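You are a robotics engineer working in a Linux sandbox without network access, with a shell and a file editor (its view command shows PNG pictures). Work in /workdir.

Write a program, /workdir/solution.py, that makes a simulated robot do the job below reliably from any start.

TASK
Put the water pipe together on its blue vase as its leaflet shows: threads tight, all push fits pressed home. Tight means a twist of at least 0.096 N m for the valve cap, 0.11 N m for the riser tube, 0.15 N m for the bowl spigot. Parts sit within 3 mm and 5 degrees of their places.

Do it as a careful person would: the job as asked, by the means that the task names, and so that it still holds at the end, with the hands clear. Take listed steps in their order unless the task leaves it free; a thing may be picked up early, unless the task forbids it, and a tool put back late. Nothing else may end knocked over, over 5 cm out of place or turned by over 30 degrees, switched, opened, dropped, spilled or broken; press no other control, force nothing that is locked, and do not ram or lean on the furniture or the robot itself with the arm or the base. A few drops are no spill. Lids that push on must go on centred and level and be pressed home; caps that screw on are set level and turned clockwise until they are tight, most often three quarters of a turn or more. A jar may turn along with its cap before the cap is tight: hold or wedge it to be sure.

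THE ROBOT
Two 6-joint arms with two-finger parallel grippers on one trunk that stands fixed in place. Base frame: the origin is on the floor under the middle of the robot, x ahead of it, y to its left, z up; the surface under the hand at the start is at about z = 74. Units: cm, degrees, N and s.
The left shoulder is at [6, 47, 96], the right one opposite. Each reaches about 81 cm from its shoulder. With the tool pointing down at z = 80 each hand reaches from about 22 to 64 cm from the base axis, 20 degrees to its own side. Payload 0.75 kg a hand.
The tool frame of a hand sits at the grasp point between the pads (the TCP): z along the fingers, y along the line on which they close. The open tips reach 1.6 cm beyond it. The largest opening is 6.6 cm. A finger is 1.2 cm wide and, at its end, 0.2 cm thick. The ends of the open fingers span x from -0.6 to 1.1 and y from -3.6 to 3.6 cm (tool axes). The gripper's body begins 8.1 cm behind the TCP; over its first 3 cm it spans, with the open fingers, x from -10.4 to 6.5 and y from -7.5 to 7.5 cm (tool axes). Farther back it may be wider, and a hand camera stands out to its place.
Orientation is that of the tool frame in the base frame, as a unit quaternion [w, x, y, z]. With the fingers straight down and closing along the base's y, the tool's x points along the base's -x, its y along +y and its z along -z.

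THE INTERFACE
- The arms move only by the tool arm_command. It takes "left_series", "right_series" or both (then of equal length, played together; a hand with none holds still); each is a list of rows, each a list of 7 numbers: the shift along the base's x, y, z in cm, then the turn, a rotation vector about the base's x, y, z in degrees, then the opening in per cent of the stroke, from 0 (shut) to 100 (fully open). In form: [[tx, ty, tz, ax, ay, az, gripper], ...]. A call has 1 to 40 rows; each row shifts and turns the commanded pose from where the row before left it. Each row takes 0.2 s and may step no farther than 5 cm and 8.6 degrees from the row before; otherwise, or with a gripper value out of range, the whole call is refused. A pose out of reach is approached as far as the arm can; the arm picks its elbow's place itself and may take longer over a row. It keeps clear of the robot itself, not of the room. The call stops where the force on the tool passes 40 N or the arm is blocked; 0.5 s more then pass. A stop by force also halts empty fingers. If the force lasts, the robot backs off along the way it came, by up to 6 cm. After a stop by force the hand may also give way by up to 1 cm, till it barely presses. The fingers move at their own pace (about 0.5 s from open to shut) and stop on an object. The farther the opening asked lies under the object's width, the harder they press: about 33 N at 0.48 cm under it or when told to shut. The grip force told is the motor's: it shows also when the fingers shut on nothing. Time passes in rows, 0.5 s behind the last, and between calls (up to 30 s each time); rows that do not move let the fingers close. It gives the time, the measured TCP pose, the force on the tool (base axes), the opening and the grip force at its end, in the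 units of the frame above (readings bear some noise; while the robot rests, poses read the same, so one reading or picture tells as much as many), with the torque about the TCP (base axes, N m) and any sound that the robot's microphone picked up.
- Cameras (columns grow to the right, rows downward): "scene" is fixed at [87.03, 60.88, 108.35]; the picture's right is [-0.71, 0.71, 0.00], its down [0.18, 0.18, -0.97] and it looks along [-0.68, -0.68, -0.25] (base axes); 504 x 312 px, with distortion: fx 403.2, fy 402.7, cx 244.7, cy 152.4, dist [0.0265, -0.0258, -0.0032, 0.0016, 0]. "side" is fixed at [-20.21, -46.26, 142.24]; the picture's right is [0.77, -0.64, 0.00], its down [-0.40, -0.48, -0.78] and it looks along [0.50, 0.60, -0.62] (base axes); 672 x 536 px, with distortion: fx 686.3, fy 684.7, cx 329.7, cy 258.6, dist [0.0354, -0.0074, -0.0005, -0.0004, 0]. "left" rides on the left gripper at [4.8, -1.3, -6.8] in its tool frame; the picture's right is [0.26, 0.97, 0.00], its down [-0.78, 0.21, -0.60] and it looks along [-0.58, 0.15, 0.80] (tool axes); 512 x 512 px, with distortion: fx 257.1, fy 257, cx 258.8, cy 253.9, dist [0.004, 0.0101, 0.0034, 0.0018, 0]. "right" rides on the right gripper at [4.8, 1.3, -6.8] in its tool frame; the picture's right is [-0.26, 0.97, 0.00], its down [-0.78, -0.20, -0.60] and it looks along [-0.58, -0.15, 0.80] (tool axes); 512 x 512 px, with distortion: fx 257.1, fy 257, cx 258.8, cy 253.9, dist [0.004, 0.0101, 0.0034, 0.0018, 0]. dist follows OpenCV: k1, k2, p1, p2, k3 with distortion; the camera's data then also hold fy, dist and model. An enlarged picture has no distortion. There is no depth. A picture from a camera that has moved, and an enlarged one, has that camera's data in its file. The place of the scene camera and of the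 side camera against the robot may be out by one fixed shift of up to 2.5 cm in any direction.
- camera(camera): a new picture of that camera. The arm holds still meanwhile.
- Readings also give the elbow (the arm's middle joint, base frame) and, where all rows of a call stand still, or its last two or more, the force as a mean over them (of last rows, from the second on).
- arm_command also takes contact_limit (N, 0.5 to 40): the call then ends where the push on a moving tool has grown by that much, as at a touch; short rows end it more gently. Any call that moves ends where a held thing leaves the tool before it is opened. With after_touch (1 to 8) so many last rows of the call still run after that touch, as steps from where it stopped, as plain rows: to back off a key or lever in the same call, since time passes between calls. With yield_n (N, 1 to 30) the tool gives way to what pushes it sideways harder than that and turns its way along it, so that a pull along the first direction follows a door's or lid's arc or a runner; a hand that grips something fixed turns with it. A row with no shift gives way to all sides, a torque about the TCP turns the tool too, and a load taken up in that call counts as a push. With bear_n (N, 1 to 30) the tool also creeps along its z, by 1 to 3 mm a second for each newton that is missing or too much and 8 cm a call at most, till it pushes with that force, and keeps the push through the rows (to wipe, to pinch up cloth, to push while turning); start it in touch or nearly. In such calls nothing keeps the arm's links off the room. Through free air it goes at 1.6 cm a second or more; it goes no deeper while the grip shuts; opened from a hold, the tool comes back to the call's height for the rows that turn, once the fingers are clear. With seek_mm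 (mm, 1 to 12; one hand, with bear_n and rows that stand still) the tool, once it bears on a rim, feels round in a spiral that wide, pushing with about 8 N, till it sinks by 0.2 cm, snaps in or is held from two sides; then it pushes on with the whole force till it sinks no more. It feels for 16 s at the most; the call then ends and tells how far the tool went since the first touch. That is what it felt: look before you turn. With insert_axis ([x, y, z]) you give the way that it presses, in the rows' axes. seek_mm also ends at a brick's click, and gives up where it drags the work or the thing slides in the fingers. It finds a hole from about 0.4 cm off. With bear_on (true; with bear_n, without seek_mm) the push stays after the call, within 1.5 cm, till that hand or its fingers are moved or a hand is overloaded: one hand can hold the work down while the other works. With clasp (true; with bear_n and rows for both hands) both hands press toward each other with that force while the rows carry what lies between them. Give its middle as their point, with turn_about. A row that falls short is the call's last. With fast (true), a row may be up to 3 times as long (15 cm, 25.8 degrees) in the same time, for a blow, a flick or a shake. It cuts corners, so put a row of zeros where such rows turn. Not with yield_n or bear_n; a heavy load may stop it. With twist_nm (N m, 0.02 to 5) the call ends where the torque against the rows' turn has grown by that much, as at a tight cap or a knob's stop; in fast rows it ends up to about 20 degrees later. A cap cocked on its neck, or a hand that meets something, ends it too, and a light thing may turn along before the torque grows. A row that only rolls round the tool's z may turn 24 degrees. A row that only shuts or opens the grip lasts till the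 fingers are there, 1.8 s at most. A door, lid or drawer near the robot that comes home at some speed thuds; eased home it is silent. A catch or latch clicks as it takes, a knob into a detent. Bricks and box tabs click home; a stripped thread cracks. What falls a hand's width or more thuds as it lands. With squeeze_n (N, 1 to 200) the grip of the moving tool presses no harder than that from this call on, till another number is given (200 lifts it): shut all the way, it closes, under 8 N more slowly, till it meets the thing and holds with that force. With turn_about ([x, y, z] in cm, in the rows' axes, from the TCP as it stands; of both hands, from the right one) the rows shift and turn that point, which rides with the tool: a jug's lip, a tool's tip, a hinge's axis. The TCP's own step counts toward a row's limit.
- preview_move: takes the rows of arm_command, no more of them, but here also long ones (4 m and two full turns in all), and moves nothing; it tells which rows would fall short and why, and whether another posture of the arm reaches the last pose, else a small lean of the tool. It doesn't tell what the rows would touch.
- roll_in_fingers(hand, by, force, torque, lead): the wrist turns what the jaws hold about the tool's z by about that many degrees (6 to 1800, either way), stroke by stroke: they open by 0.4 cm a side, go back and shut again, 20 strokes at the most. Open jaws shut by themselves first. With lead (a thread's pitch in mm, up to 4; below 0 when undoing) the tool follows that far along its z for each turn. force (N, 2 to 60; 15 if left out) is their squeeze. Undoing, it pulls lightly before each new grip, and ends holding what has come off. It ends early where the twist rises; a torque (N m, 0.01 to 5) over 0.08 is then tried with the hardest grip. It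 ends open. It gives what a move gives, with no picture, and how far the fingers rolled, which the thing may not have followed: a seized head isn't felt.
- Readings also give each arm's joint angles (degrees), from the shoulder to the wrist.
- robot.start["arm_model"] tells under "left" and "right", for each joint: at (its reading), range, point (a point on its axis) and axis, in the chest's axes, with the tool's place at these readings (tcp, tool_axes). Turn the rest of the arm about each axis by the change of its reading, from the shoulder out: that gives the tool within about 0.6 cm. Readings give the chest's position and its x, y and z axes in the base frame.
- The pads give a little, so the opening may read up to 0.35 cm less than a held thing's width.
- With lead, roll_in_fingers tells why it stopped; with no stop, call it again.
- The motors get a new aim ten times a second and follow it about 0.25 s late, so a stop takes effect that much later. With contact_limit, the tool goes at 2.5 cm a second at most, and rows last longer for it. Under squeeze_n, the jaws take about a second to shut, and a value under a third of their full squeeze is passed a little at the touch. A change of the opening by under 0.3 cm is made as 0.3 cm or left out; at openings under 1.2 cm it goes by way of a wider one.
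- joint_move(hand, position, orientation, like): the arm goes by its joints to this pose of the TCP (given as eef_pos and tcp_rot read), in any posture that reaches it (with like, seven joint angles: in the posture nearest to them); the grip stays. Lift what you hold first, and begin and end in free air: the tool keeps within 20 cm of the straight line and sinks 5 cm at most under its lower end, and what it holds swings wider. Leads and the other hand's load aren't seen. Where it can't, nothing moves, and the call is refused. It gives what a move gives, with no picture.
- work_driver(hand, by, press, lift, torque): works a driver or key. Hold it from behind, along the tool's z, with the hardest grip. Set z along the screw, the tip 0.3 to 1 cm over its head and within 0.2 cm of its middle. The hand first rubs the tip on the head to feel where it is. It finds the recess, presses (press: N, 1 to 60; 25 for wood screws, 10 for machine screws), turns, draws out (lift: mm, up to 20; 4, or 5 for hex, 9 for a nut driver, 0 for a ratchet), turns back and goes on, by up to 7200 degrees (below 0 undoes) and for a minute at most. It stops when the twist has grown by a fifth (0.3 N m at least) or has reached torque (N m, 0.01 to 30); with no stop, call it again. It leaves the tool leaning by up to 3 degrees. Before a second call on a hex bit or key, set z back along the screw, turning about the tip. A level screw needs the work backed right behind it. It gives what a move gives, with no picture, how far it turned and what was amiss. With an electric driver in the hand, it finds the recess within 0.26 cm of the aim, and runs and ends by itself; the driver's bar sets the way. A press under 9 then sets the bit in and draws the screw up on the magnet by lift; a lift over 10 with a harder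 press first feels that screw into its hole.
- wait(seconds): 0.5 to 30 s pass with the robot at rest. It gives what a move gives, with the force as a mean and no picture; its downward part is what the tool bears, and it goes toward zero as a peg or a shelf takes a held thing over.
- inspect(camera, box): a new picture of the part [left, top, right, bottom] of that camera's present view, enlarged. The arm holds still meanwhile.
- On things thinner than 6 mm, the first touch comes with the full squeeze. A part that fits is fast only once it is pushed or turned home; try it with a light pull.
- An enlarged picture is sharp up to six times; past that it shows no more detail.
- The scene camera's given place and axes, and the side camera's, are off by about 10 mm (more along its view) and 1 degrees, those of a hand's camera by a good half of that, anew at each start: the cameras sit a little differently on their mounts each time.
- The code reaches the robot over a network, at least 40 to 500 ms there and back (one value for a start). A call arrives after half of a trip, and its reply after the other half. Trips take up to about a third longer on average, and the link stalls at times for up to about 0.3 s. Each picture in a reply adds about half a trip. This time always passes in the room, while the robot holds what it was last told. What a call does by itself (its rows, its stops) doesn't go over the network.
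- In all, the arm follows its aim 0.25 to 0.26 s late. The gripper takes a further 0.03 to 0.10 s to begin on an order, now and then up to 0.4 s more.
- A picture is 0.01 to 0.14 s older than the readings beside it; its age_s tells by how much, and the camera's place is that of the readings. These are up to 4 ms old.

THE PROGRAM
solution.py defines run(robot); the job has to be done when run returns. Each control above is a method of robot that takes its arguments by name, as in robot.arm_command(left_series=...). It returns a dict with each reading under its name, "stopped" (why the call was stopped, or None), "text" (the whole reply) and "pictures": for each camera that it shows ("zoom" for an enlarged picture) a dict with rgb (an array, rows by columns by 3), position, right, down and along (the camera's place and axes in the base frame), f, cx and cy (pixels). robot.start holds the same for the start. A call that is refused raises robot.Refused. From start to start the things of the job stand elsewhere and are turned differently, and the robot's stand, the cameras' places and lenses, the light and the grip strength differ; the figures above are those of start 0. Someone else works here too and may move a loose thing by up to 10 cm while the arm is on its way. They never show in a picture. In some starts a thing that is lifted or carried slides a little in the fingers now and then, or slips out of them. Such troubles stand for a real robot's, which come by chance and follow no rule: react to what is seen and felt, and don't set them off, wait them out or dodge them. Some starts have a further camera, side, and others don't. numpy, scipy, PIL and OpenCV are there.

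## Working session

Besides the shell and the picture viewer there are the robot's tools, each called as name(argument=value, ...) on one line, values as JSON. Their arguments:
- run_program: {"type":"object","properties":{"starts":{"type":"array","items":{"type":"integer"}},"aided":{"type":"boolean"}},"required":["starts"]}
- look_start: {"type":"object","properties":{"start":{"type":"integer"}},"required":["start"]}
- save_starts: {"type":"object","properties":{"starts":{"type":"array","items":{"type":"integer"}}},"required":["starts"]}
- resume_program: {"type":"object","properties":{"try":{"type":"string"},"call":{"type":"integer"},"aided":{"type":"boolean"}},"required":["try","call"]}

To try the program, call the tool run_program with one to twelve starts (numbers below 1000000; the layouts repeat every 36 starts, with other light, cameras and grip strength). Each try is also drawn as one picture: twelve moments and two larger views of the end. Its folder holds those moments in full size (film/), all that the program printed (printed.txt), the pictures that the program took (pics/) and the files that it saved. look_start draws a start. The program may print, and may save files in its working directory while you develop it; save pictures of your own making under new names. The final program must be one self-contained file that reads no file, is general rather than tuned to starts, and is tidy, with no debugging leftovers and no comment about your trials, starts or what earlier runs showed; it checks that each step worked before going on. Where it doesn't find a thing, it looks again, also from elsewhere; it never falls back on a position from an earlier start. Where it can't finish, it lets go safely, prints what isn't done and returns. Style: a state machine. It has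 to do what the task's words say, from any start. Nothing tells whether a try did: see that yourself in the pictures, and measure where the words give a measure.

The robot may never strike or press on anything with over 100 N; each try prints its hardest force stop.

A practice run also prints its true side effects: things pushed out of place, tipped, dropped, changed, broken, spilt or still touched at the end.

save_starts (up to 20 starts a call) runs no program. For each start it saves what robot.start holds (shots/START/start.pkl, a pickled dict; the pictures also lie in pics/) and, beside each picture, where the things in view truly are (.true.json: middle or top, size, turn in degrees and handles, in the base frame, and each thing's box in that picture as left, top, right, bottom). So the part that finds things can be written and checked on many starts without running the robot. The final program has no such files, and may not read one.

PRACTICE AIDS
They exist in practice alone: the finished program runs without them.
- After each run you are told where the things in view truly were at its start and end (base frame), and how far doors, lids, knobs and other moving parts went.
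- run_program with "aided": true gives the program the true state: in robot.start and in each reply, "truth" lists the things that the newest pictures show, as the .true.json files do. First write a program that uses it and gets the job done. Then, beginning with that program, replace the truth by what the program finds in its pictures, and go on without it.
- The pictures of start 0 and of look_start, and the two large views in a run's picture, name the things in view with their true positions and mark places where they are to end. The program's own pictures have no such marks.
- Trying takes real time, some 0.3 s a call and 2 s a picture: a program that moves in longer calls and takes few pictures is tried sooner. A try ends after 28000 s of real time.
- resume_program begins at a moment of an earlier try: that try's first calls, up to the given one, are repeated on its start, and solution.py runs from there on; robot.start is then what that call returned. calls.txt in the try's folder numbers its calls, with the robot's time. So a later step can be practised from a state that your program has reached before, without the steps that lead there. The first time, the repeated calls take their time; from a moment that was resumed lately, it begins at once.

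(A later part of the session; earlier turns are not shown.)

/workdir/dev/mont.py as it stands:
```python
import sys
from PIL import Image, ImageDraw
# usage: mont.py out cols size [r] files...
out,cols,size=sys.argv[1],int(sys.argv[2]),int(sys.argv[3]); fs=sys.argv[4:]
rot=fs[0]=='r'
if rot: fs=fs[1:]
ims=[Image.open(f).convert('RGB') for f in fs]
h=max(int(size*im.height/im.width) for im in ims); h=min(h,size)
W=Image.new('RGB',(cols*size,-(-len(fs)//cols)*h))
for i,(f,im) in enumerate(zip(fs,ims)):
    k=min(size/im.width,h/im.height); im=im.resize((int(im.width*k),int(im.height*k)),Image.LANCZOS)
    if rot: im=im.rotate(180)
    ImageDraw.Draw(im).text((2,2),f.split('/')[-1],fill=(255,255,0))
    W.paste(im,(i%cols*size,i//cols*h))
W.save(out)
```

```bash
cd /workdir/dev; grep -n "FOUND" ../runs/041_start51/log.txt | cut -c1-170; python3 mont.py /tmp/a.png 5 300 ../runs/041_start51/fit_*found_riser* ../runs/041_start51/fit_06{09,22,26,36,48,51,64}*riser* ; cat src/g_sight.py
```

```text
8:14   FOUND l vase 0.65 weak 0.57 [54.86 -1.77 79.26] t0.5 TRUE [55.0, -1.6, 79.2] t0 y77
9:15   FOUND l bead 0.82 weak 0.8 [41.98 -5.78 75.62] t0.3 TRUE [42.0, -6.4, 75.5] t0 y-142
10:16   FOUND l rack 0.69 weak 0.58 [44.56 16.07 78.28] t0.5
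11:17   FOUND l block 0.79 weak 0.73 [30.37  2.29 74.78] t4.4
12:18   FOUND l collar 0.77 weak 0.73 [35.01 -7.68 75.25] t0.4 TRUE [35.0, -8.9, 75.3] t0 y122
13:20   FOUND l bowl spigot 0.78 weak 0.76 [30.54 19.06 75.44] t0.8 TRUE [28.3, 16.5, 75.4] t0 y-153
15:23   FOUND l white seal 0.87 weak 0.85 [40.46  3.76 75.14] t0.9 TRUE [38.8, 1.6, 75.2] t0 y180
16:28   FOUND l lid 0.8 weak 0.73 [ 40.94 -15.21  75.34] t0.6 TRUE [39.7, -17.2, 75.6] t0 y-125
19:39   FOUND r head 0.77 weak 0.69 [ 43.9  -26.04  76.58] t1.5 TRUE [42.0, -27.6, 76.6] t0 y154
20:40   FOUND r orange seal 0.78 weak 0.77 [ 31.29 -15.79  75.05] t1.2 TRUE [29.4, -17.2, 75.0] t0 y110
21:41   FOUND r valve cap 0.76 weak 0.71 [26.66  7.2  75.03] t0.3 TRUE [24.9, 6.3, 75.0] t0 y102
23:43   FOUND r black seal 0.78 weak 0.75 [30.56 -3.43 74.89] t0.5 TRUE [28.7, -4.4, 74.9] t0 y-111
25:50   FOUND l ball 0.83 weak 0.79 [44.66 16.85 76.46] t0.0 TRUE [43.5, 15.5, 76.8] t0 y-90
30:63   FOUND r riser 0.51 weak 0.35 [ 70.63 -14.    74.67] t93.2 TRUE [32.1, 25.0, 75.0] t99 y-110
39:111   FOUND r dish 0.77 weak 0.72 [ 56.94 -21.97  74.87] t0.2 TRUE [55.5, -23.1, 74.8] t0 y-68
44:128   FOUND l hose spigot 0.57 weak 0.45 [39.25 13.07 75.19] t89.6 TRUE [38.2, 11.9, 74.9] t90 y-13
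45:129   FOUND l hose spigot 0.58 weak 0.46 [39.25 13.07 75.2 ] t89.6 TRUE [38.2, 11.9, 74.9] t90 y-13
48:136   FOUND l hub 0.61 weak 0.56 [59.11 14.53 76.84] t90.8 TRUE [58.2, 13.1, 76.6] t90 y-1


# ---------------------------------------------------------------- learning from pictures

WORK_SPACE = np.array([[17.0, -54.0], [82.0, 54.0]])
LONG = ("hub", "riser", "hose spigot")
SURE = 0.28
SYMMETRY = {"hub": 180, "rack": 360, "block": 90}


def resting(name, pose):
    """The pose nearest to this one in which a thing rests firmly on the table."""
    middle, firm = pose @ SHAPES[name].middle, rests(name)[name in ("hub", "hose spigot"):]
    rest = min(firm, key=lambda rest: abs(angle(rest.axis, EZ) - angle(pose.axis, EZ)))
    pose = pose.turned(swing(pose.axis, rot(EZ * (heading(pose.axis) - heading(rest.axis))) @ rest.axis), middle)
    if name == "hub":
        pose = pose.turned(swing(pose.R[:, 0], pose.R[:, 0] * [1, 1, 0]), middle)
    return pose.shifted(EZ * (rest @ SHAPES[name].middle - middle))


class Shot:
    """A picture from a hand's camera, to be used before that arm moves on."""

    def __init__(self, world, arm, box=None):
        self.world, self.arm, self.camera = world, arm, arm.tool.camera
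        self.view = arm.picture(box)

    @classmethod
    def of(cls, world, arm, thing, margin=1.0):
        return cls(world, arm, arm.box_round(thing.middle, thing.shape.radius + margin))

    def blockers(self, *unless):
        inward = self.camera.pose.inv
        return [(shape, inward @ pose) for shape, pose in self.world.solids() if shape not in unless]

    def shows(self, point):
        point = self.camera.pose.inv @ point
        return point[2] > 1 and self.view.holds(self.view.project(point))

    def slopes(self, frame, shape):
        point = frame.pose @ shape.middle
        return twice(self.camera.pose.R.T) @ (frame.slopes(point) - self.camera.slopes(point))

    def match(self, frame, shape, slack=variances([0.06, 0.06, 0.15], 1.0)):
        slopes = self.slopes(frame, shape)
        doubt = 2 * slopes @ self.world.belief.doubt @ slopes.T + slack
        return find(self.view, shape, self.camera.pose.inv @ frame.pose, self.blockers(shape), doubt)

    def tint(self, fit, name):
        """The share of a fitted thing that has the right colour."""
        points = fit.pose @ fit.shape.facing(fit.pose.inv.p)
        points = points[self.view.holds(self.view.project(points)) & ~hidden(points, fit.blockers)]
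        if len(points) < 3:
            return 0.0
        return painted(sample(self.view.colour, self.view.project(points)[None]), PAINT[name]).mean()

    def convinces(self, fit, name):
        """Whether a fit is whole enough to stand for a new find; seen end-on, a long part is like any knob."""
        if fit.share < 0.6 or name in LONG and abs(fit.pose.axis @ unit(fit.pose.p)) > 0.93 and fit.score < 0.55:
            return False
        return fit.weakest() > (0.25 if name in LONG else 0.38) and self.tint(fit, name) > 0.3

    def below(self, uv, height):
        """The point at this height that a pixel shows."""
        camera = self.camera.pose
        ray = self.view.ray(uv) @ camera.R.T
        return camera.p + ray * (height - camera.p[2]) / np.minimum(ray[..., 2:], -0.05)

    def beside(self, solids):
        """The pixels that look at the work space and show none of these placed shapes."""
        w, h = self.view.size
        spots = self.below(np.stack(np.meshgrid(np.arange(2, w, 4), np.arange(2, h, 4)), -1), TABLE + 2)
        mask = ((spots[..., :2] > WORK_SPACE[0]) & (spots[..., :2] < WORK_SPACE[1])).all(-1)
        mask = cv2.resize(mask.astype(np.uint8), (w, h))
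        for shape, pose in solids:
            for solid in shape.solids:
                points = pose @ solid.corners
                if (points[:, 2] > 0.8).sum() > 2:
                    points[:, 2] = np.maximum(points[:, 2], 0.8)
                    corners = cv2.convexHull(self.view.project(points).astype(np.int32))
                    cv2.fillConvexPoly(mask, corners, 0)
                    cv2.polylines(mask, [corners], True, 0, 9)
        return mask > 0

    def patches(self, paint, radius, mask):
        """The pixels at the middles of patches of about this colour and size."""
        colour = self.view.colour
        here = painted(colour, paint) & mask
        if paint == "steel":
            shine = np.log(colour[..., 2] + 0.3)
            streaked = cv2.dilate(abs(shine - cv2.GaussianBlur(shine, (0, 0), 3)), np.ones((5, 5), np.uint8)) > 0.07
            here = streaked & (cv2.erode(here.astype(np.uint8), np.ones((7, 7), np.uint8)) > 0)
        if paint == "white":
            here &= colour[..., 2] > 1.2
        here = pooled(here.astype(np.float32), 4)
        size = 0.2 * radius * self.view.f / (self.camera.pose.p[2] - TABLE)
        strength = cv2.GaussianBlur(here, (0, 0), 0.6 * size) - cv2.GaussianBlur(here, (0, 0), 1.8 * size)
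        found = []
        while strength.max() > 0.07 and len(found) < 5:
            v, u = np.unravel_index(strength.argmax(), strength.shape)
            found.append(np.array([4 * u + 2, 4 * v + 2]))
            cv2.circle(strength, (int(u), int(v)), int(1.3 * size) + 2, 0, -1)
        return found

    def guesses(self, name, uv, reach, fallen):
        """How well each way of resting near this pixel suits the picture, as (score, name, pose in the room)."""
        shape, camera, found = SHAPES[name], self.camera.pose, []
        blockers = self.blockers(shape)
        props = [blocker for blocker in blockers if blocker[0] in (SHAPES["rack"], SHAPES["block"])]
        for rest in rests(name)[:None if fallen else 2 if name in LONG else 1]:
            middles = np.array([self.below(uv, (rest @ shape.middle)[2] + rise) for rise in (0, 0.7, 2.3)])
            spot = middles[hidden(camera.inv @ (middles - 0.4 * EZ), props).argmin()] - rest @ shape.middle
            upright = abs(rest.axis[2]) > 0.99
            for yaw in range(0, SYMMETRY.get(name, 1) if upright else 360, 15 if shape.radius > 3.5 else 30):
                pose = camera.inv @ Pose(rot(EZ * yaw), spot) @ rest
                if yaw == 0:
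                    near = [blocker for blocker in blockers if in_line(shape, pose, *blocker)]
                score, pose = search(self.view, shape, pose, reach, near)[0]
                found.append((score, name, camera @ pose))
        return sorted(found, key=first, reverse=True)

    def sheet(self):
        """The pose of the leaflet, as a sheet brighter than all round it, and how many cm of its border agree."""
        shine = cv2.dilate(self.view.tone.min(2), np.ones((3, 3), np.uint8))
        paper = cv2.dilate(painted(self.view.colour, "paper").astype(np.uint8), np.ones((5, 5), np.uint8))
        rays = self.view.ray(np.stack(np.meshgrid(*map(np.arange, self.view.size // 8)), -1).reshape(-1, 2) * 8 + 4)
        free = ~hidden(20 * rays, self.blockers()[:4]).reshape(self.view.size[::-1] // 8)
        foot, top = SHAPES["leaflet"].corners[[0, 4]] * [1, 0, 1]
        up, long = unit(top - foot), norm(top - foot)
        border = [(foot + y * EY + s * long * up, up * (2 * s - 1)) for y in range(-18, 19, 4) for s in (0, 1)]
        border += [(foot + 21 * s * EY + h * up, s * EY) for h in range(3, 30, 4) for s in (1, -1)]
        points = np.array([[point - 0.6 * out, point + 0.9 * out] for point, out in border])
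        spots = np.stack(np.meshgrid(np.arange(58, 88, 0.8), np.arange(-32, 18, 1.0), [TABLE]), -1).reshape(-1, 3)
        found = []
        for yaw in range(-14, 15, 2):
            uv = self.view.project(self.camera.pose.inv @ (points @ rot(EZ * yaw).T + spots[:, None, None]))
            u, v = np.moveaxis(np.clip(uv, 0, self.view.size - 1).astype(int), -1, 0)
            agree = np.clip((shine[v, u] @ [1, -1]) / 10, 0, 1) * paper[v, u][..., 0] - 0.5
            length = 8 * (agree * (self.view.holds(uv) & free[v // 8, u // 8]).all(-1)).sum(1)
            found.append((length.max(), Pose(rot(EZ * yaw), spots[length.argmax()])))
        return max(found, key=first)

    def absorb(self, frame, fit, limit=35.0):
        """Corrects the belief by a fit, unless the two are too much at odds."""
        middle = fit.pose @ fit.shape.middle
        flaw = variances(0.015, 200 if fit.shape is SHAPES["ball"] else min(1.0, 2.0 / fit.shape.radius))
        squashed = any(arm.held is frame and "seal" in frame.name for arm in self.world.arms)
        flaw[:3, :3] += np.outer(middle, middle) * ((0.06 if squashed else 0.012) / min(fit.shape.radius, 4.0)) ** 2
        for coarseness in (30.0, 1.0):
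            slopes = fit.root @ self.slopes(frame, fit.shape)
            miss = -fit.misfit(self.camera.pose.inv @ frame.pose)
            noise = coarseness * (1 + (0.52 / fit.score) ** 7) * (np.eye(6) + fit.root @ flaw @ fit.root.T)
            if coarseness > 1:
                fit.surprise = self.world.belief.surprise(slopes, miss, noise / 15)
                if fit.surprise > limit:
                    return False
            self.world.belief.learn(slopes, miss, noise)
        return True


class Chart:
    """What the pictures have shown of the table top, in squares of 1 cm."""

    def __init__(self):
        x, y = np.meshgrid(*(np.arange(low, high + 1) for low, high in WORK_SPACE.T), indexing="ij")
        self.spots = np.stack([x, y, np.full(x.shape, TABLE)], -1)
        self.seen, self.bare, self.searched = np.zeros((3, *x.shape))

    def add(self, shot):
        points = shot.camera.pose.inv @ self.spots
        uv = shot.view.project(points)
        seen = shot.view.holds(uv) & (sample(shot.beside(shot.blockers()).astype(np.float32), uv) > 0.5)
        seen = seen * np.clip((60 - norm(points, axis=-1)) / 20, 0, 1)
        self.seen += seen
        self.searched += seen
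        self.bare += seen * (sample(shot.view.colour, uv)[..., 1] < 0.22)

    def wipe(self, spot, radius):
        stale = (norm((self.spots - spot)[..., :2], axis=-1) < radius) & (self.bare < 0.1 * self.seen)
        self.seen[stale] = 0

    def away(self, squares):
        """For each square, the distance to the nearest of these."""
        return ndimage.distance_transform_edt(~squares) if squares.any() else np.full(squares.shape, 99.0)

    def clutter(self):
        """Squares on which something other than the table or a known thing was seen."""
        return ndimage.binary_opening((self.seen > 0.3) & (self.bare < 0.1 * self.seen), np.ones((2, 2)))

    def read(self, values, points):
        return ndimage.map_coordinates(values, np.moveaxis(points[..., :2] - WORK_SPACE[0], -1, 0), order=1, mode="nearest")


class World:
    def __init__(self, robot):
        self.belief, self.chart, self.sounds = Belief(), Chart(), collections.Counter()
        self.arms = [Arm(robot, self.belief, self.sounds, hand) for hand in HANDS]
        self.arms[0].other, self.arms[1].other = self.arms[::-1]
        self.things = {name: Thing(self.belief, name) for name in SHAPES}

    def known(self):
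        return [thing for thing in self.things.values() if thing.known]

    def solids(self):
        hands = [(shape, arm.tool.pose) for arm in self.arms for shape in fingers(round(arm.width, 2))]
        return hands + [(thing.shape, thing.pose) for thing in self.known()]

    def pin(self, thing, pose, shift, turn, limit=20.0):
        """Learns that a thing has a pose, along those of the room's axes for which the deviation is small."""
        slopes, noise = thing.slopes(thing.middle), variances(shift, turn)
        miss = difference(pose, thing.pose, thing.pivot)
        if self.belief.surprise(slopes, miss, noise) < limit:
            self.belief.learn(slopes, miss, noise)

    def settle(self, thing, slack=1.0):
        """Learns that a thing rests on the table, if it seems to."""
        pose = resting(thing.name, thing.pose)
        upright = abs(pose.axis[2]) > 0.99
        rack = self.things["rack"]
        if thing.name != "ball" and (upright or rack.known and norm(rack.middle - thing.middle) > 13):
            self.pin(thing, pose, slack * np.array([9, 9, 0.03 if upright else 0.08]),
                     slack * np.array([0.2, 0.2, 90]) if upright else 90, limit=14.0)

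    def relax(self):
        """Lets newer pictures count for more than older ones."""
        for arm in self.arms:
            arm.tool.relax(0.004)
        for thing in self.known():
            if not thing.parent:
                thing.loosen(variances(0.05, 0.4))

    def doubt_between(self, frame, other, point):
        slopes = frame.slopes(point) - other.slopes(point)
        return slopes @ self.belief.doubt @ slopes.T

    def check(self, shot, thing, mover=None, least=0.36):
        """Looks for a thing where it should be: the fit if it is there, None if it is out of sight, else False.

        The mover is the frame that takes the blame if the thing shows clearly better a little way off.
        """
        fit = shot.match(thing, thing.shape)
        if fit.share < (0.15 if fit.score > 0.65 else 0.3) and fit.outline.length < 10:
            return None
        if mover and fit.score < 0.62:
            moved = shot.match(thing, thing.shape, variances(0.5, 6.0))
            if moved.score > max(fit.score + 0.12, 0.5) and moved.share > max(0.8 * fit.share, 0.3):
                fit = moved
                mover.jostle()
        if 0.36 <= fit.score < least:
            return None
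        seen = fit.score >= least and shot.tint(fit, thing.name) >= 0.25
        if seen and not shot.absorb(thing, fit):
            if mover and fit.score > 0.55:
                mover.jostle()
            seen = shot.absorb(thing, fit)
        if not seen:
            return False if fit.share > 0.6 or fit.outline.length > 10 and fit.score < 0.25 else None
        sight = unit(shot.camera.pose.p - thing.middle)
        if all(angle(sight, other) > 15 for other in thing.sightings):
            thing.sightings.append(sight)
            thing.trust += fit.score - 0.3
        return fit

    def review(self, shot):
        """Checks the known things in a picture, and forgets those that are missed more often than seen."""
        for thing in sorted(self.known(), key=lambda thing: -thing.shape.radius):
            if thing.name in PAINT and shot.shows(thing.middle):
                seen = thing.trust > SURE and self.check(shot, thing)
                if seen is False and not thing.parent and self.check(Shot.of(self, shot.arm, thing), thing) is False:
                    thing.trust = min(thing.trust - 0.25, SURE)

    def scan(self, shot, paints, fallen):
        """Looks in a picture for the missing things of these colours."""
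        for paint in paints:
            for name in PAINTS[paint][3]:
                if self.things[name].trust > SURE or name == "block" and not self.things["rack"].known:
                    continue
                mask = shot.beside(shot.blockers(*[SHAPES["rack"], SHAPES["block"]] * (paint in ("red", "steel") or fallen)))
                radius = min(SHAPES[name].radius, 5.0)
                leads = [shot.guesses(name, uv, 1.0 + 0.6 * radius, fallen)[0] for uv in shot.patches(paint, radius, mask)]
                for score, _, pose in sorted(leads, key=first, reverse=True)[:2]:
                    if score > (0.27 if name in LONG else 0.33) and self.things[name].trust <= SURE:
                        self.identify(shot.arm, name, pose, fallen)

    def identify(self, arm, name, pose, fallen):
        """Takes a close picture of what may be a missing thing, and weighs it against the others of its colour."""
        spot = pose @ SHAPES[name].middle
        shot = Shot(self, arm, arm.box_round(spot, SHAPES[name].radius + 1.2))
        camera = shot.camera.pose
        uv, fits = shot.view.project(camera.inv @ spot), []
        doubt = twice(camera.R.T) @ variances([0.5, 0.5, 0.9], 5.0) @ twice(camera.R)
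        for rival in PAINTS[PAINT[name]][3]:
            shape = SHAPES[rival]
            if self.things[rival].trust > SURE and norm(self.things[rival].middle - spot) > shape.radius:
                continue
            guesses = shot.guesses(rival, uv, 1.0 + abs(shape.radius - SHAPES[name].radius), fallen or shape.radius < 2.5)
            for score, _, guess in guesses[:2]:
                for spin in (0, 180) if rival == "hub" else (0,):
                    if score > max(0.26, guesses[0][0] - 0.08):
                        fit = find(shot.view, shape, camera.inv @ guess @ Pose(rot(EZ * spin)), shot.blockers(shape), doubt)
                        if shot.convinces(fit, rival):
                            odd = guess.axis[2] < 0.7 and rival not in LONG and not fallen
                            fits.append(((fit.score - 0.25 - 0.08 * odd) * fit.outline.length ** 0.4, rival, fit))
        if fits:
            _, name, fit = max(fits, key=first)
            if fit.score > 0.44 and fit.score - 0.3 > self.things[name].trust:
                self.admit(shot, self.things[name], fit)

    def reconsider(self, arm, thing, fit):
        """Takes a loose thing to lie in some other way if that suits a close picture clearly better."""
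        trust, thing.trust = thing.trust, fit.score - 0.2
        self.identify(arm, thing.name, thing.pose, True)
        thing.trust = trust

    def admit(self, shot, thing, fit):
        pose = shot.camera.pose @ fit.pose
        if thing.name == "ball" or thing.name == "bead" and pose.axis[2] < 0:
            pose = pose.turned(swing(pose.axis, EZ if thing.name == "ball" else -pose.axis), pose @ thing.pivot)
        thing.put(spun_like(pose, thing.pose) if thing.shape.round else pose, variances(4.0, 12.0))
        thing.trust, thing.sightings = fit.score - 0.3, [unit(shot.camera.pose.p - thing.middle)]
        shot.absorb(thing, fit)
        if thing.trust > SURE:
            self.settle(thing, 8.0)
        else:
            thing.loosen(variances(0.4, 4.0))
        self.chart.wipe(thing.middle, thing.shape.radius + 0.6 * thing.shape.height)

    def seek_leaflet(self, arm):
        length, pose = Shot(self, arm).sheet()
        leaflet = self.things["leaflet"]
        if (length - 25) / 70 > leaflet.trust:
            leaflet.put(pose, variances(1.0, 2.0))
            leaflet.trust = (length - 25) / 70
```

View /tmp/a.png

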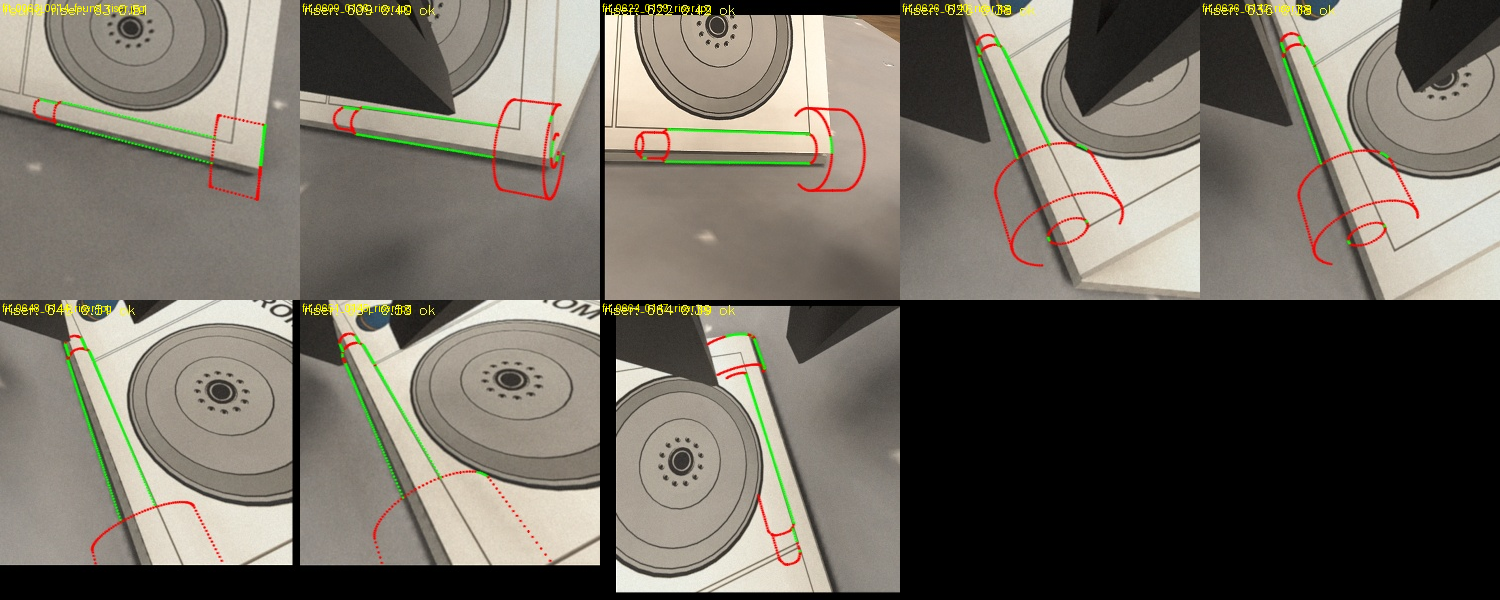

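```bash
cd /workdir/dev; sed -n 60,263p src/d_vision.py
```

```text
    def grain(self):
        """The picture's noise, as the slope that it causes where the picture is smoothest."""
        slope = (self.tone[:, 2:] - self.tone[:, :-2]) / 2
        rough = cv2.blur(((slope - cv2.blur(slope, (7, 7))) ** 2).mean(2), (15, 15))
        return max(math.sqrt(np.percentile(rough[::5, ::5], 25)), 0.1)

    def crisp(self):
        """The pixels on crisp edges, which soft shadows and highlights lack: rows, columns, clearness, direction."""
        gx, gy = (cv2.Sobel(self.tone, cv2.CV_32F, 1 - k, k, scale=0.125) for k in (0, 1))
        sx, sy = (g - cv2.GaussianBlur(g, (0, 0), 2.5) for g in (gx, gy))
        mean = np.full((1, 3), 1 / 3, np.float32)
        xx, xy, yy, own = (cv2.transform(x, mean) for x in (gx * gx, gx * gy, gy * gy, gx * sx + gy * sy))
        slope = np.sqrt(xx + yy) + 1e-6
        own = np.minimum(1.5 * own / slope, slope)
        v, u = np.nonzero((own > 1.8 * self.grain)[1:-1, 1:-1])
        v, u = v + 1, u + 1
        direction = np.arctan2(*(cv2.blur(x, (3, 3))[v, u] for x in (2 * xy, xx - yy))) / 2
        du, dv = np.round(np.cos(direction)).astype(int), np.round(np.sin(direction)).astype(int)
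        ridge = (slope[v, u] >= slope[v + dv, u + du]) & (slope[v, u] >= slope[v - dv, u - du])
        v, u = v[ridge], u[ridge]
        return v, u, 1 / (1 + (2.6 * self.grain / own[v, u]) ** 4 + (0.7 / own[v, u]) ** 2), direction[ridge]

    def response(self):
        """For each edge direction, how clearly each pixel lies on or beside such an edge (0 to 1)."""
        (v, u, clear, direction), size, factor = self.source or (self.crisp, self.size, 1)
        maps = []
        for k in range(self.BINS):
            full = np.zeros(size[::-1], np.float32)
            full[v, u] = clear * np.maximum(np.cos(2 * direction - 2 * math.pi * k / self.BINS), 0) ** 4
            maps.append(np.tanh(3.5 * factor * cv2.GaussianBlur(pooled(full, factor), (0, 0), 1.0)))
        return np.stack(maps)


def pooled(image, factor):
    h, w = image.shape[0] // factor, image.shape[1] // factor
    return cv2.resize(image[:h * factor, :w * factor], (w, h), interpolation=cv2.INTER_AREA)


def sample(image, uv):
    uv = uv.astype(np.float32)
    return cv2.remap(image, uv[..., 0], uv[..., 1], cv2.INTER_LINEAR, borderMode=cv2.BORDER_REPLICATE)


class Outline:
    """The edges of a shape as a view would show them. Poses are in the camera's frame."""

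    def __init__(self, view, shape, pose, blockers=(), spacing=3.0):
        step = spacing * max((pose @ shape.middle)[2], 3.0) / view.f
        place, tangent, _, outline = shape.edges(pose.inv.p, max(step, shape.radius / 70))
        points, tangent = pose @ place, tangent @ pose.R.T
        seen = view.holds(view.project(points)) & (points[:, 2] > 0.5)
        seen[seen] = ~hidden(points[seen], blockers)
        self.share = seen.mean() if len(seen) else 0.0
        self.points, tangent, self.outer = points[seen], tangent[seen], outline[seen]
        self.uv = view.project(self.points)
        self.normal = unit(view.project(self.points + 0.01 * tangent) - self.uv)[:, ::-1] * [1, -1]
        self.weight = np.where(self.outer, 1.0, 0.7)
        self.length = len(self.uv) * max(step, shape.radius / 70)
        self.breadth = min(2.5, 0.25 * spacing / step)


def hidden(points, blockers):
    """Which points in the camera's frame lie behind one of these placed shapes."""
    behind = np.zeros(len(points), bool)
    for shape, pose in blockers:
        if not behind.all():
            behind[~behind] = shape.hides(pose.inv @ points[~behind], pose.inv.p)
    return behind


def in_line(shape, pose, other, where):
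    a, b = pose @ shape.middle, where @ other.middle
    if norm(b) <= other.radius or norm(a) <= shape.radius:
        return True
    cone = math.degrees(math.asin(shape.radius / norm(a)) + math.asin(other.radius / norm(b)))
    return angle(a, b) < cone and norm(b) - other.radius < norm(a) + shape.radius


def slide(view, outline, reach):
    """The score of an outline at every shift of up to reach pixels."""
    total = np.zeros((2 * reach + 1, 2 * reach + 1), np.float32)
    bins = np.round(np.arctan2(outline.normal[:, 1], outline.normal[:, 0]) / math.pi * View.BINS).astype(int) % View.BINS
    response, (w, h) = view.response, view.size
    corners = np.round(outline.uv).astype(int) - reach
    for (u, v), k, weight in zip(corners.tolist(), bins.tolist(), outline.weight.tolist()):
        u0, v0, u1, v1 = max(u, 0), max(v, 0), min(u + 2 * reach + 1, w), min(v + 2 * reach + 1, h)
        total[v0 - v:v1 - v, u0 - u:u1 - u] += weight * response[k, v0:v1, u0:u1]
    return total / (outline.weight.sum() + 3.0) * min(1.0, 0.5 + outline.share)


def search(view, shape, pose, reach, blockers=(), keep=1):
    """The best places for a shape within reach cm across the line of sight, as (score, pose)."""
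    middle = pose @ shape.middle
    small = view.shrunk(view.f / max(norm(middle), 2.5 * shape.radius) * min(shape.radius, 2.5) / 22)
    outline = Outline(small, shape, pose, blockers, 2.0)
    pixels = int(np.clip(reach * small.f / middle[2], 2, 150))
    score = slide(small, outline, pixels)
    v, u = np.nonzero(score >= cv2.dilate(score, np.ones((7, 7), np.uint8)))
    value = score[v, u] - 0.04 * ((u - pixels) ** 2 + (v - pixels) ** 2) / pixels ** 2
    found = []
    for i in np.argsort(-value)[:keep]:
        ray = small.ray(small.project(middle) + [u[i] - pixels, v[i] - pixels])
        found.append((float(value[i]), pose.turned(swing(middle, ray), np.zeros(3))))
    return found


def edges_near(view, outline, reach, most=5):
    """For each outline point, the offsets (pixels) of the clearest edges along its normal, and their clearness."""
    steps = np.arange(-reach - 4, reach + 5)
    across = outline.uv[:, None] + outline.normal[:, None] * steps[:, None]
    along = outline.normal[:, None, ::-1] * [1, -1]
    lines = [sample(view.tone, across + k * along) for k in outline.breadth * np.array([-1, -0.5, 0, 0.5, 1])]
    mean = sum(lines) / 5
    rise = (mean[:, 2:] - mean[:, :-2]) / 2
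    slope = np.sqrt((rise ** 2).mean(2))
    low, mid, high = slope[:, 2:-4], slope[:, 3:-3] + 1e-6, slope[:, 4:-2]
    own = np.clip(mid - (rise[:, 3:-3] * (rise[:, :-6] + rise[:, 6:])).mean(2) / (2 * mid), 1e-3, mid + 1e-3)
    askew = (((lines[4] - lines[0])[:, 4:-4] / (2 * outline.breadth)) ** 2).mean(2)
    clear = ((mid >= low) & (mid > high)) / (1 + (2.0 * view.grain / own) ** 4 + 0.35 / own + 8 * askew / mid ** 2)
    offset = steps[4:-4] + np.clip(0.5 * (high - low) / np.maximum(2 * mid - low - high, 1e-6), -0.5, 0.5)
    best = np.argsort(-clear * np.exp(-0.3 * (offset / reach) ** 2), 1)[:, :most]
    return np.take_along_axis(offset, best, 1), np.take_along_axis(clear, best, 1)


class Fit:
    """A shape drawn onto the edges of a view, starting from a guess whose covariance is doubt (cm, degrees)."""

    def __init__(self, view, shape, guess, blockers, doubt, begin=None):
        self.view, self.shape, self.pose, self.blockers = view, shape, begin or guess, blockers
        self.score, self.share, self.root, self.rest = 0.0, 0.0, np.zeros((6, 6)), np.zeros(6)
        prior = np.linalg.inv(doubt)
        size = view.f / max((guess @ shape.middle)[2], 3.0) * min(shape.radius, 2.5)
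        self.fine = max(1.0, size / 110)
        for width in (size / 18, size / 40, size / 80, 0):
            if not self.improve(max(width, self.fine), guess, prior):
                self.score = self.share = 0.0
                break

    def improve(self, width, guess, prior):
        outline = self.outline = Outline(self.view, self.shape, self.pose, self.blockers, max(3.0, 1.5 * width))
        if len(outline.uv) < 8:
            return False
        offset, clear = edges_near(self.view, outline, int(2.5 * width) + 1)
        X, n = outline.points, outline.normal
        pull = np.c_[n, -(n * X[:, :2]).sum(1) / X[:, 2]] * self.view.f / X[:, 2:]
        J = np.c_[pull, np.radians(cross(X - self.pose @ self.shape.middle, pull))]
        strayed = difference(self.pose, guess, self.shape.middle)
        change = np.zeros(6)
        for scale in np.linspace(width, max(0.6 * width, self.fine), 6):
            votes = clear * np.exp(-0.5 * (((J @ change)[:, None] - offset) / scale) ** 2) + 1e-9
            aim = (votes ** 2 * offset).sum(1) / (votes ** 2).sum(1)
            weight = outline.weight * votes.max(1) * min(1.0, 40.0 / len(X)) / (0.7 * scale) ** 2
            H, g = J.T @ (J * weight[:, None]), J.T @ (weight * aim)
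            change = np.linalg.solve(H + prior, g - prior @ strayed)
        self.pose = nudged(self.pose, change, self.shape.middle)
        self.agreement = votes.max(1)
        self.score = float((self.agreement * outline.weight).sum() / (outline.weight.sum() + 2.0))
        self.share = outline.share
        self.root = np.linalg.cholesky(H + 1e-6 * np.eye(6)).T
        self.rest = np.linalg.solve(self.root.T, g - H @ change)
        return True

    def weakest(self):
        """The least agreement among the halves of the outline, and among its lengthwise and crosswise edges."""
        uv = self.outline.uv - self.outline.uv.mean(0)
        axes = np.linalg.svd(uv, full_matrices=False)[2]
        halves = [*(axes @ uv.T > 0), abs(self.outline.normal @ axes[0]) > 0.7]
        return min(self.agreement[part].sum() / (part.sum() + 0.1) for half in halves for part in (half, ~half))

    def misfit(self, pose):
        """Six numbers, in standard deviations, that tell how badly another pose suits the same edges."""
        if self.shape.round:
            pose = spun_like(pose, self.pose)
        return self.root @ difference(pose, self.pose, self.shape.middle) - self.rest


def find(view, shape, guess, blockers, doubt):
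    """The best fit of a shape anywhere that the doubt about the guess allows."""
    blockers = [blocker for blocker in blockers if in_line(shape, guess, *blocker)]
    if shape.round:
        spin = np.outer(*[np.r_[0, 0, 0, guess.axis]] * 2)
        doubt = (np.eye(6) - spin) @ doubt @ (np.eye(6) - spin) + 9 * spin
    middle = guess @ shape.middle
    sight, swung = unit(middle), doubt[:3, 3:] @ np.linalg.inv(doubt[3:, 3:])
    loose = np.sqrt(np.diag(doubt[:3, :3] - 0.97 * swung @ doubt[3:, :3]).max())
    unlike = math.hypot(math.sqrt(sight @ doubt[:3, :3] @ sight) / norm(middle), math.radians(np.diag(doubt)[3:].max() ** 0.5))
    count = int((unlike * max(shape.radius, 2.5) / 0.09) ** 2)
    random, fits = np.random.default_rng(0), []
    for scale in (1.5, 0.4, 0.15, 0.05) if count > 40 else (1.5,):
        changes = random.multivariate_normal(np.zeros(6), scale * doubt, min(count, 24 if scale > 1 else 12))
        along = changes[:, 3:] @ swung.T
        changes[:, :3] = along + np.outer((changes[:, :3] - along) @ sight, sight)
        around = guess if scale > 0.3 else fits[0].pose
        starts = sorted((found for change in [np.zeros(6), *changes] for found in search(
            view, shape, nudged(around, change, shape.middle), 3 * loose * min(scale, 1) ** 0.5, blockers, 2)), key=first)
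        fits += [Fit(view, shape, guess, blockers, doubt, pose) for score, pose in starts[-3:] if score >= starts[-1][0] - 0.1]
        fits.sort(key=lambda fit: -fit.score)
        if fits[0].score > 0.62:
            break
    return fits[0]
```

```bash
cd /workdir/dev; W=200 ./rg 041_start52 851 910 | cut -c1-200 | grep -v "^[0-9]* Z"; grep "collar" ../runs/041_start52/log.txt | grep "FOUND\|ERRAND" | cut -c1-200
```

```text
851 l 28 [36.09 -3.8 93.63] F [-3.7 3.7 2.2] w 6.55 0.0 
852 pipe vas60!15 whi72 val48 bla64 hub53 hos?42 [38.73 -11.71] 124 [38.4 -11.5 83.0] 124.0 t0
852 l riser ok 0.57 0.63 1 [38.69 -11.69 91.79] t1.4 loc [-0.05 0.01 10.74] TRUE [38.4 -11.5 91.8] t0
853 pipe whi66 val60 bla71 hub50 hos45 [38.73 -11.7] 124 [38.4 -11.5 83.0] 124.0 t0
853 l riser ok 0.57 0.63 0 [38.67 -11.66 91.79] t1.7 loc [-0.06 0. 10.74] TRUE [38.4 -11.5 91.8] t0
853 CONFIRM riser True -0.04 1.74 0
853 STATE choose collar 1908s cpu 271 281M
853 ERRAND left collar 17.75 fit [-0.05 2.18] tilts 34.0 34.0
853 STATE tug collar 1908s cpu 278 281M
854 l 28 [58.23 7.56 81.43] F [-5.6 4.6 1.6] w 4.35 0.1 
855 l collar ok 0.86 1.0 1 [61.45 6.06 75.35] t0.2 TRUE [61.0 6.4 75.3] t0
856 l 7 [59.31 7.04 79.05] F [-8.8 7.2 1.5] w 4.35 0.0 miss [-2. -1.2 0.3]
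857 l collar ok 0.85 1.0 0 [61.43 6.06 75.34] t0.2 TRUE [61.0 6.4 75.3] t0
858 l 5 [60.32 7.01 77.68] F [-8.8 9. 2.3] w 4.35 0.0 miss [0. 0.2 -0.]
859 l 4 [60.61 6.83 77.21] F [-10.5 7.9 2.4] w 4.35 0.1 miss [-0.3 -0.6 0.4]
860 l 1 [60.85 6.72 77.69] F [-3.8 2.7 2.3] w 0.0 25.5 
860 PRINT In 'tug': the fingers closed to 0.0 cm at the collar.
860 STATE recover collar 1936s cpu 279 281M
861 l 1 [60.64 6.79 77.39] F [-6.7 4.9 0.2] w 0.81 0.0 
862 l 9 [58.04 7.74 80.88] F [9.4 -8.1 -2.9] w 0.81 0.0 miss [-0.3 3.8 -4.9]
862 STATE choose collar 1941s cpu 279 281M
862 ERRAND left collar 18.11 [52. 26. 74.3] [0.1 0.75] tilts 30.21 30.0
862 STATE take collar 1941s cpu 280 281M
863 l 16 [58.32 7.84 79.71] F [-7.2 5.1 1.3] w 4.49 0.0 
864 l collar False 0.16 0.83 -1 [61.43 6.06 75.34] t0.2 TRUE [66.1 5.0 75.3] t0
865 r 30 [55.92 -7.96 82.56] F [1.3 0. 1.9] w 6.58 0.2 
866 r collar False 0.06 0.85 -1 [61.43 6.06 75.34] t0.2 TRUE [66.1 5.0 75.3] t0
866 PRINT In 'take': the collar was not seen where it should be.
866 STATE recover collar 1954s cpu 281 281M
867 l 1 [58.39 7.92 79.64] F [-1.4 0.8 -0.5] w 5.31 0.0 
868 l 4 [58.32 8.04 79.79] F [9.8 -8.1 -3.3] w 5.31 0.1 miss [1. 0.8 -1.2]
868 STATE choose collar 1958s cpu 281 281M
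869 r 31 [27.72 -42.77 111.24] F [1.4 1.6 2.8] w 6.58 0.0 
870 l 27 [53.72 14.13 95.7] F [9.1 -4.6 0.4] w 6.61 0.0 
874 FOUND l collar 0.73 weak 0.68 [66.53 4.66 75.43] t0.5 TRUE [66.1 5.0 75.3] t0
874 ERRAND left collar 29.02 fit [-0.07 2.16] tilts 50.0 50.0
874 STATE tug collar 1972s cpu 286 281M
875 l 36 [62.34 6.91 80.58] F [-1.2 2.2 2.6] w 4.41 0.2 
876 l collar ok 0.81 1.0 0 [66.56 4.63 75.38] t0.1 TRUE [66.1 5.0 75.3] t0
877 l 8 [63.96 6.34 78.19] F [-7.7 6.7 3.7] w 4.41 0.0 miss [-1.3 0.3 -2.1]
878 l collar ok 0.82 1.0 0 [66.56 4.63 75.38] t0.2 TRUE [66.1 5.0 75.3] t0
879 l 5 [65.18 6. 77.3] F [-8.3 6.2 3.9] w 4.41 0.0 miss [-0.4 0.8 -0.5]
880 l 4 [65.67 5.66 77.01] F [-9.1 7.5 4.2] w 4.41 0.1 miss [0.4 -0.9 0.6]
881 l 1 [65.84 5.68 77.34] F [-7.8 7.7 5.4] w 2.52 33.2 
882 l 6 [65.94 5.72 77.95] F [6.1 -6.6 -5.1] w 2.15 32.9 miss [1.1 0.6 0.3]
883 l 29 [65.67 5.34 78.28] F [4.5 -3.9 -0.9] w 0.0 25.9 STOP 3: the held thing left the tool miss [90.1 88.6 3.3]
884 l 1 [65.72 5.41 78.34] F [-0.8 0.6 0.] w 1.1 0.0 
885 l 9 [63.03 6.73 81.28] F [9.2 -6.5 -4.7] w 1.1 0.0 miss [1.9 3.7 3.7]
886 l 6 [62.92 6.71 84.] F [2.7 -1.6 -3.9] w 1.1 0.1 miss [-1. 0.2 -2.5]
887 l 33 [28.02 42.87 111.24] F [3.7 -1.9 1.7] w 1.1 0.1 
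888 r 28 [52.12 -12.58 95.84] F [-6.1 -4. -0.7] w 6.58 0.0 
892 r collar False 0.13 0.88 -1 [57.37 -4.56 75.38] t0.2 TRUE [65.9 3.8 75.3] t0
893 FOUND r collar 0.71 weak 0.67 [66.28 3.44 75.33] t0.3 TRUE [65.9 3.8 75.3] t0
893 STATE choose collar 2021s cpu 289 281M
893 ERRAND left collar 29.23 fit [-0.08 2.16] tilts 54.0 54.0
893 STATE tug collar 2021s cpu 293 281M
894 l 40 [61.33 5.98 79.82] F [-4.1 4.2 5.2] w 4.41 0.0 
895 l 1 [61.33 5.96 79.83] F [-3.6 3.9 4.3] w 4.41 0.0 
896 l collar ok 0.81 1.0 2 [66.25 3.51 75.2] t0.3 TRUE [65.9 3.8 75.3] t0
897 l 8 [63.79 5.22 78.22] F [-6.8 5.9 3.4] w 4.41 0.0 miss [-0.4 -0.8 -0.4]
898 l collar ok 0.83 1.0 0 [66.28 3.5 75.19] t0.1 TRUE [65.9 3.8 75.3] t0
899 l 5 [64.99 4.96 77.36] F [-7.6 6.4 3.9] w 4.41 0.1 miss [-0.2 1.1 1.]
900 l 4 [65.4 4.62 76.9] F [-7.3 7. 4.6] w 4.41 0.0 miss [-0.6 -0.7 0.1]
901 l 1 [65.68 4.77 77.02] F [-1.1 0.7 2.4] w 0.0 23.9 
901 PRINT In 'tug': the fingers closed to 0.0 cm at the collar.
901 STATE recover collar 2048s cpu 293 281M
902 l 1 [65.62 4.78 76.89] F [-7.9 6.9 4.1] w 0.81 0.1 
903 l 9 [61.76 6.21 79.84] F [7.6 -6.2 -5.7] w 0.81 0.1 miss [-0.1 -0. -2.]
903 STATE choose collar 2052s cpu 293 281M
903 ERRAND left collar 35.29 fit [-0.08 2.16] tilts 54.0 54.0
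903 STATE tug collar 2052s cpu 297 281M
904 l 16 [61.78 5.98 80.2] F [-5.3 5.3 3.8] w 4.41 0.0 
905 l collar False 0.35 1.0 -1 [66.28 3.5 75.19] t0.1 TRUE [68.9 2.6 75.3] t0
906 r 26 [59.57 -8.22 85.57] F [-1.3 -0.3 1.7] w 6.58 0.2 
907 r collar False 0.13 1.0 -1 [66.28 3.5 75.19] t0.1 TRUE [68.9 2.6 75.3] t0
907 PRINT In 'tug': the collar was not seen where it should be.
907 STATE give_up collar 2067s cpu 298 281M
908 l 1 [61.78 5.88 80.18] F [0.4 -0.8 -0.5] w 5.19 0.0 
909 l 2 [61.69 5.85 80.] F [-4.8 3.8 2.5] w 5.19 0.1 miss [-1.6 -0. -1.5]
909 STATE finish collar 2071s cpu 298 281M
910 l 40 [27.74 43.07 110.57] F [3.7 -1.4 2.8] w 5.19 0.0 
40   FOUND l collar 0.77 weak 0.66 [61.62  5.84 75.62] t1.3 TRUE [61.0, 6.4, 75.3] t0 y-56
853 ERRAND left collar 17.75 fit [-0.05  2.18] tilts 34.0 34.0
862 ERRAND left collar 18.11 [52.  26.  74.3] [0.1  0.75] tilts 30.21 30.0
874   FOUND l collar 0.73 weak 0.68 [66.53  4.66 75.43] t0.5 TRUE [66.1, 5.0, 75.3] t0 y5
874 ERRAND left collar 29.02 fit [-0.07  2.16] tilts 50.0 50.0
893   FOUND r collar 0.71 weak 0.67 [66.28  3.44 75.33] t0.3 TRUE [65.9, 3.8, 75.3] t0 y-3
893 ERRAND left collar 29.23 fit [-0.08  2.16] tilts 54.0 54.0
903 ERRAND left collar 35.29 fit [-0.08  2.16] tilts 54.0 54.0
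```

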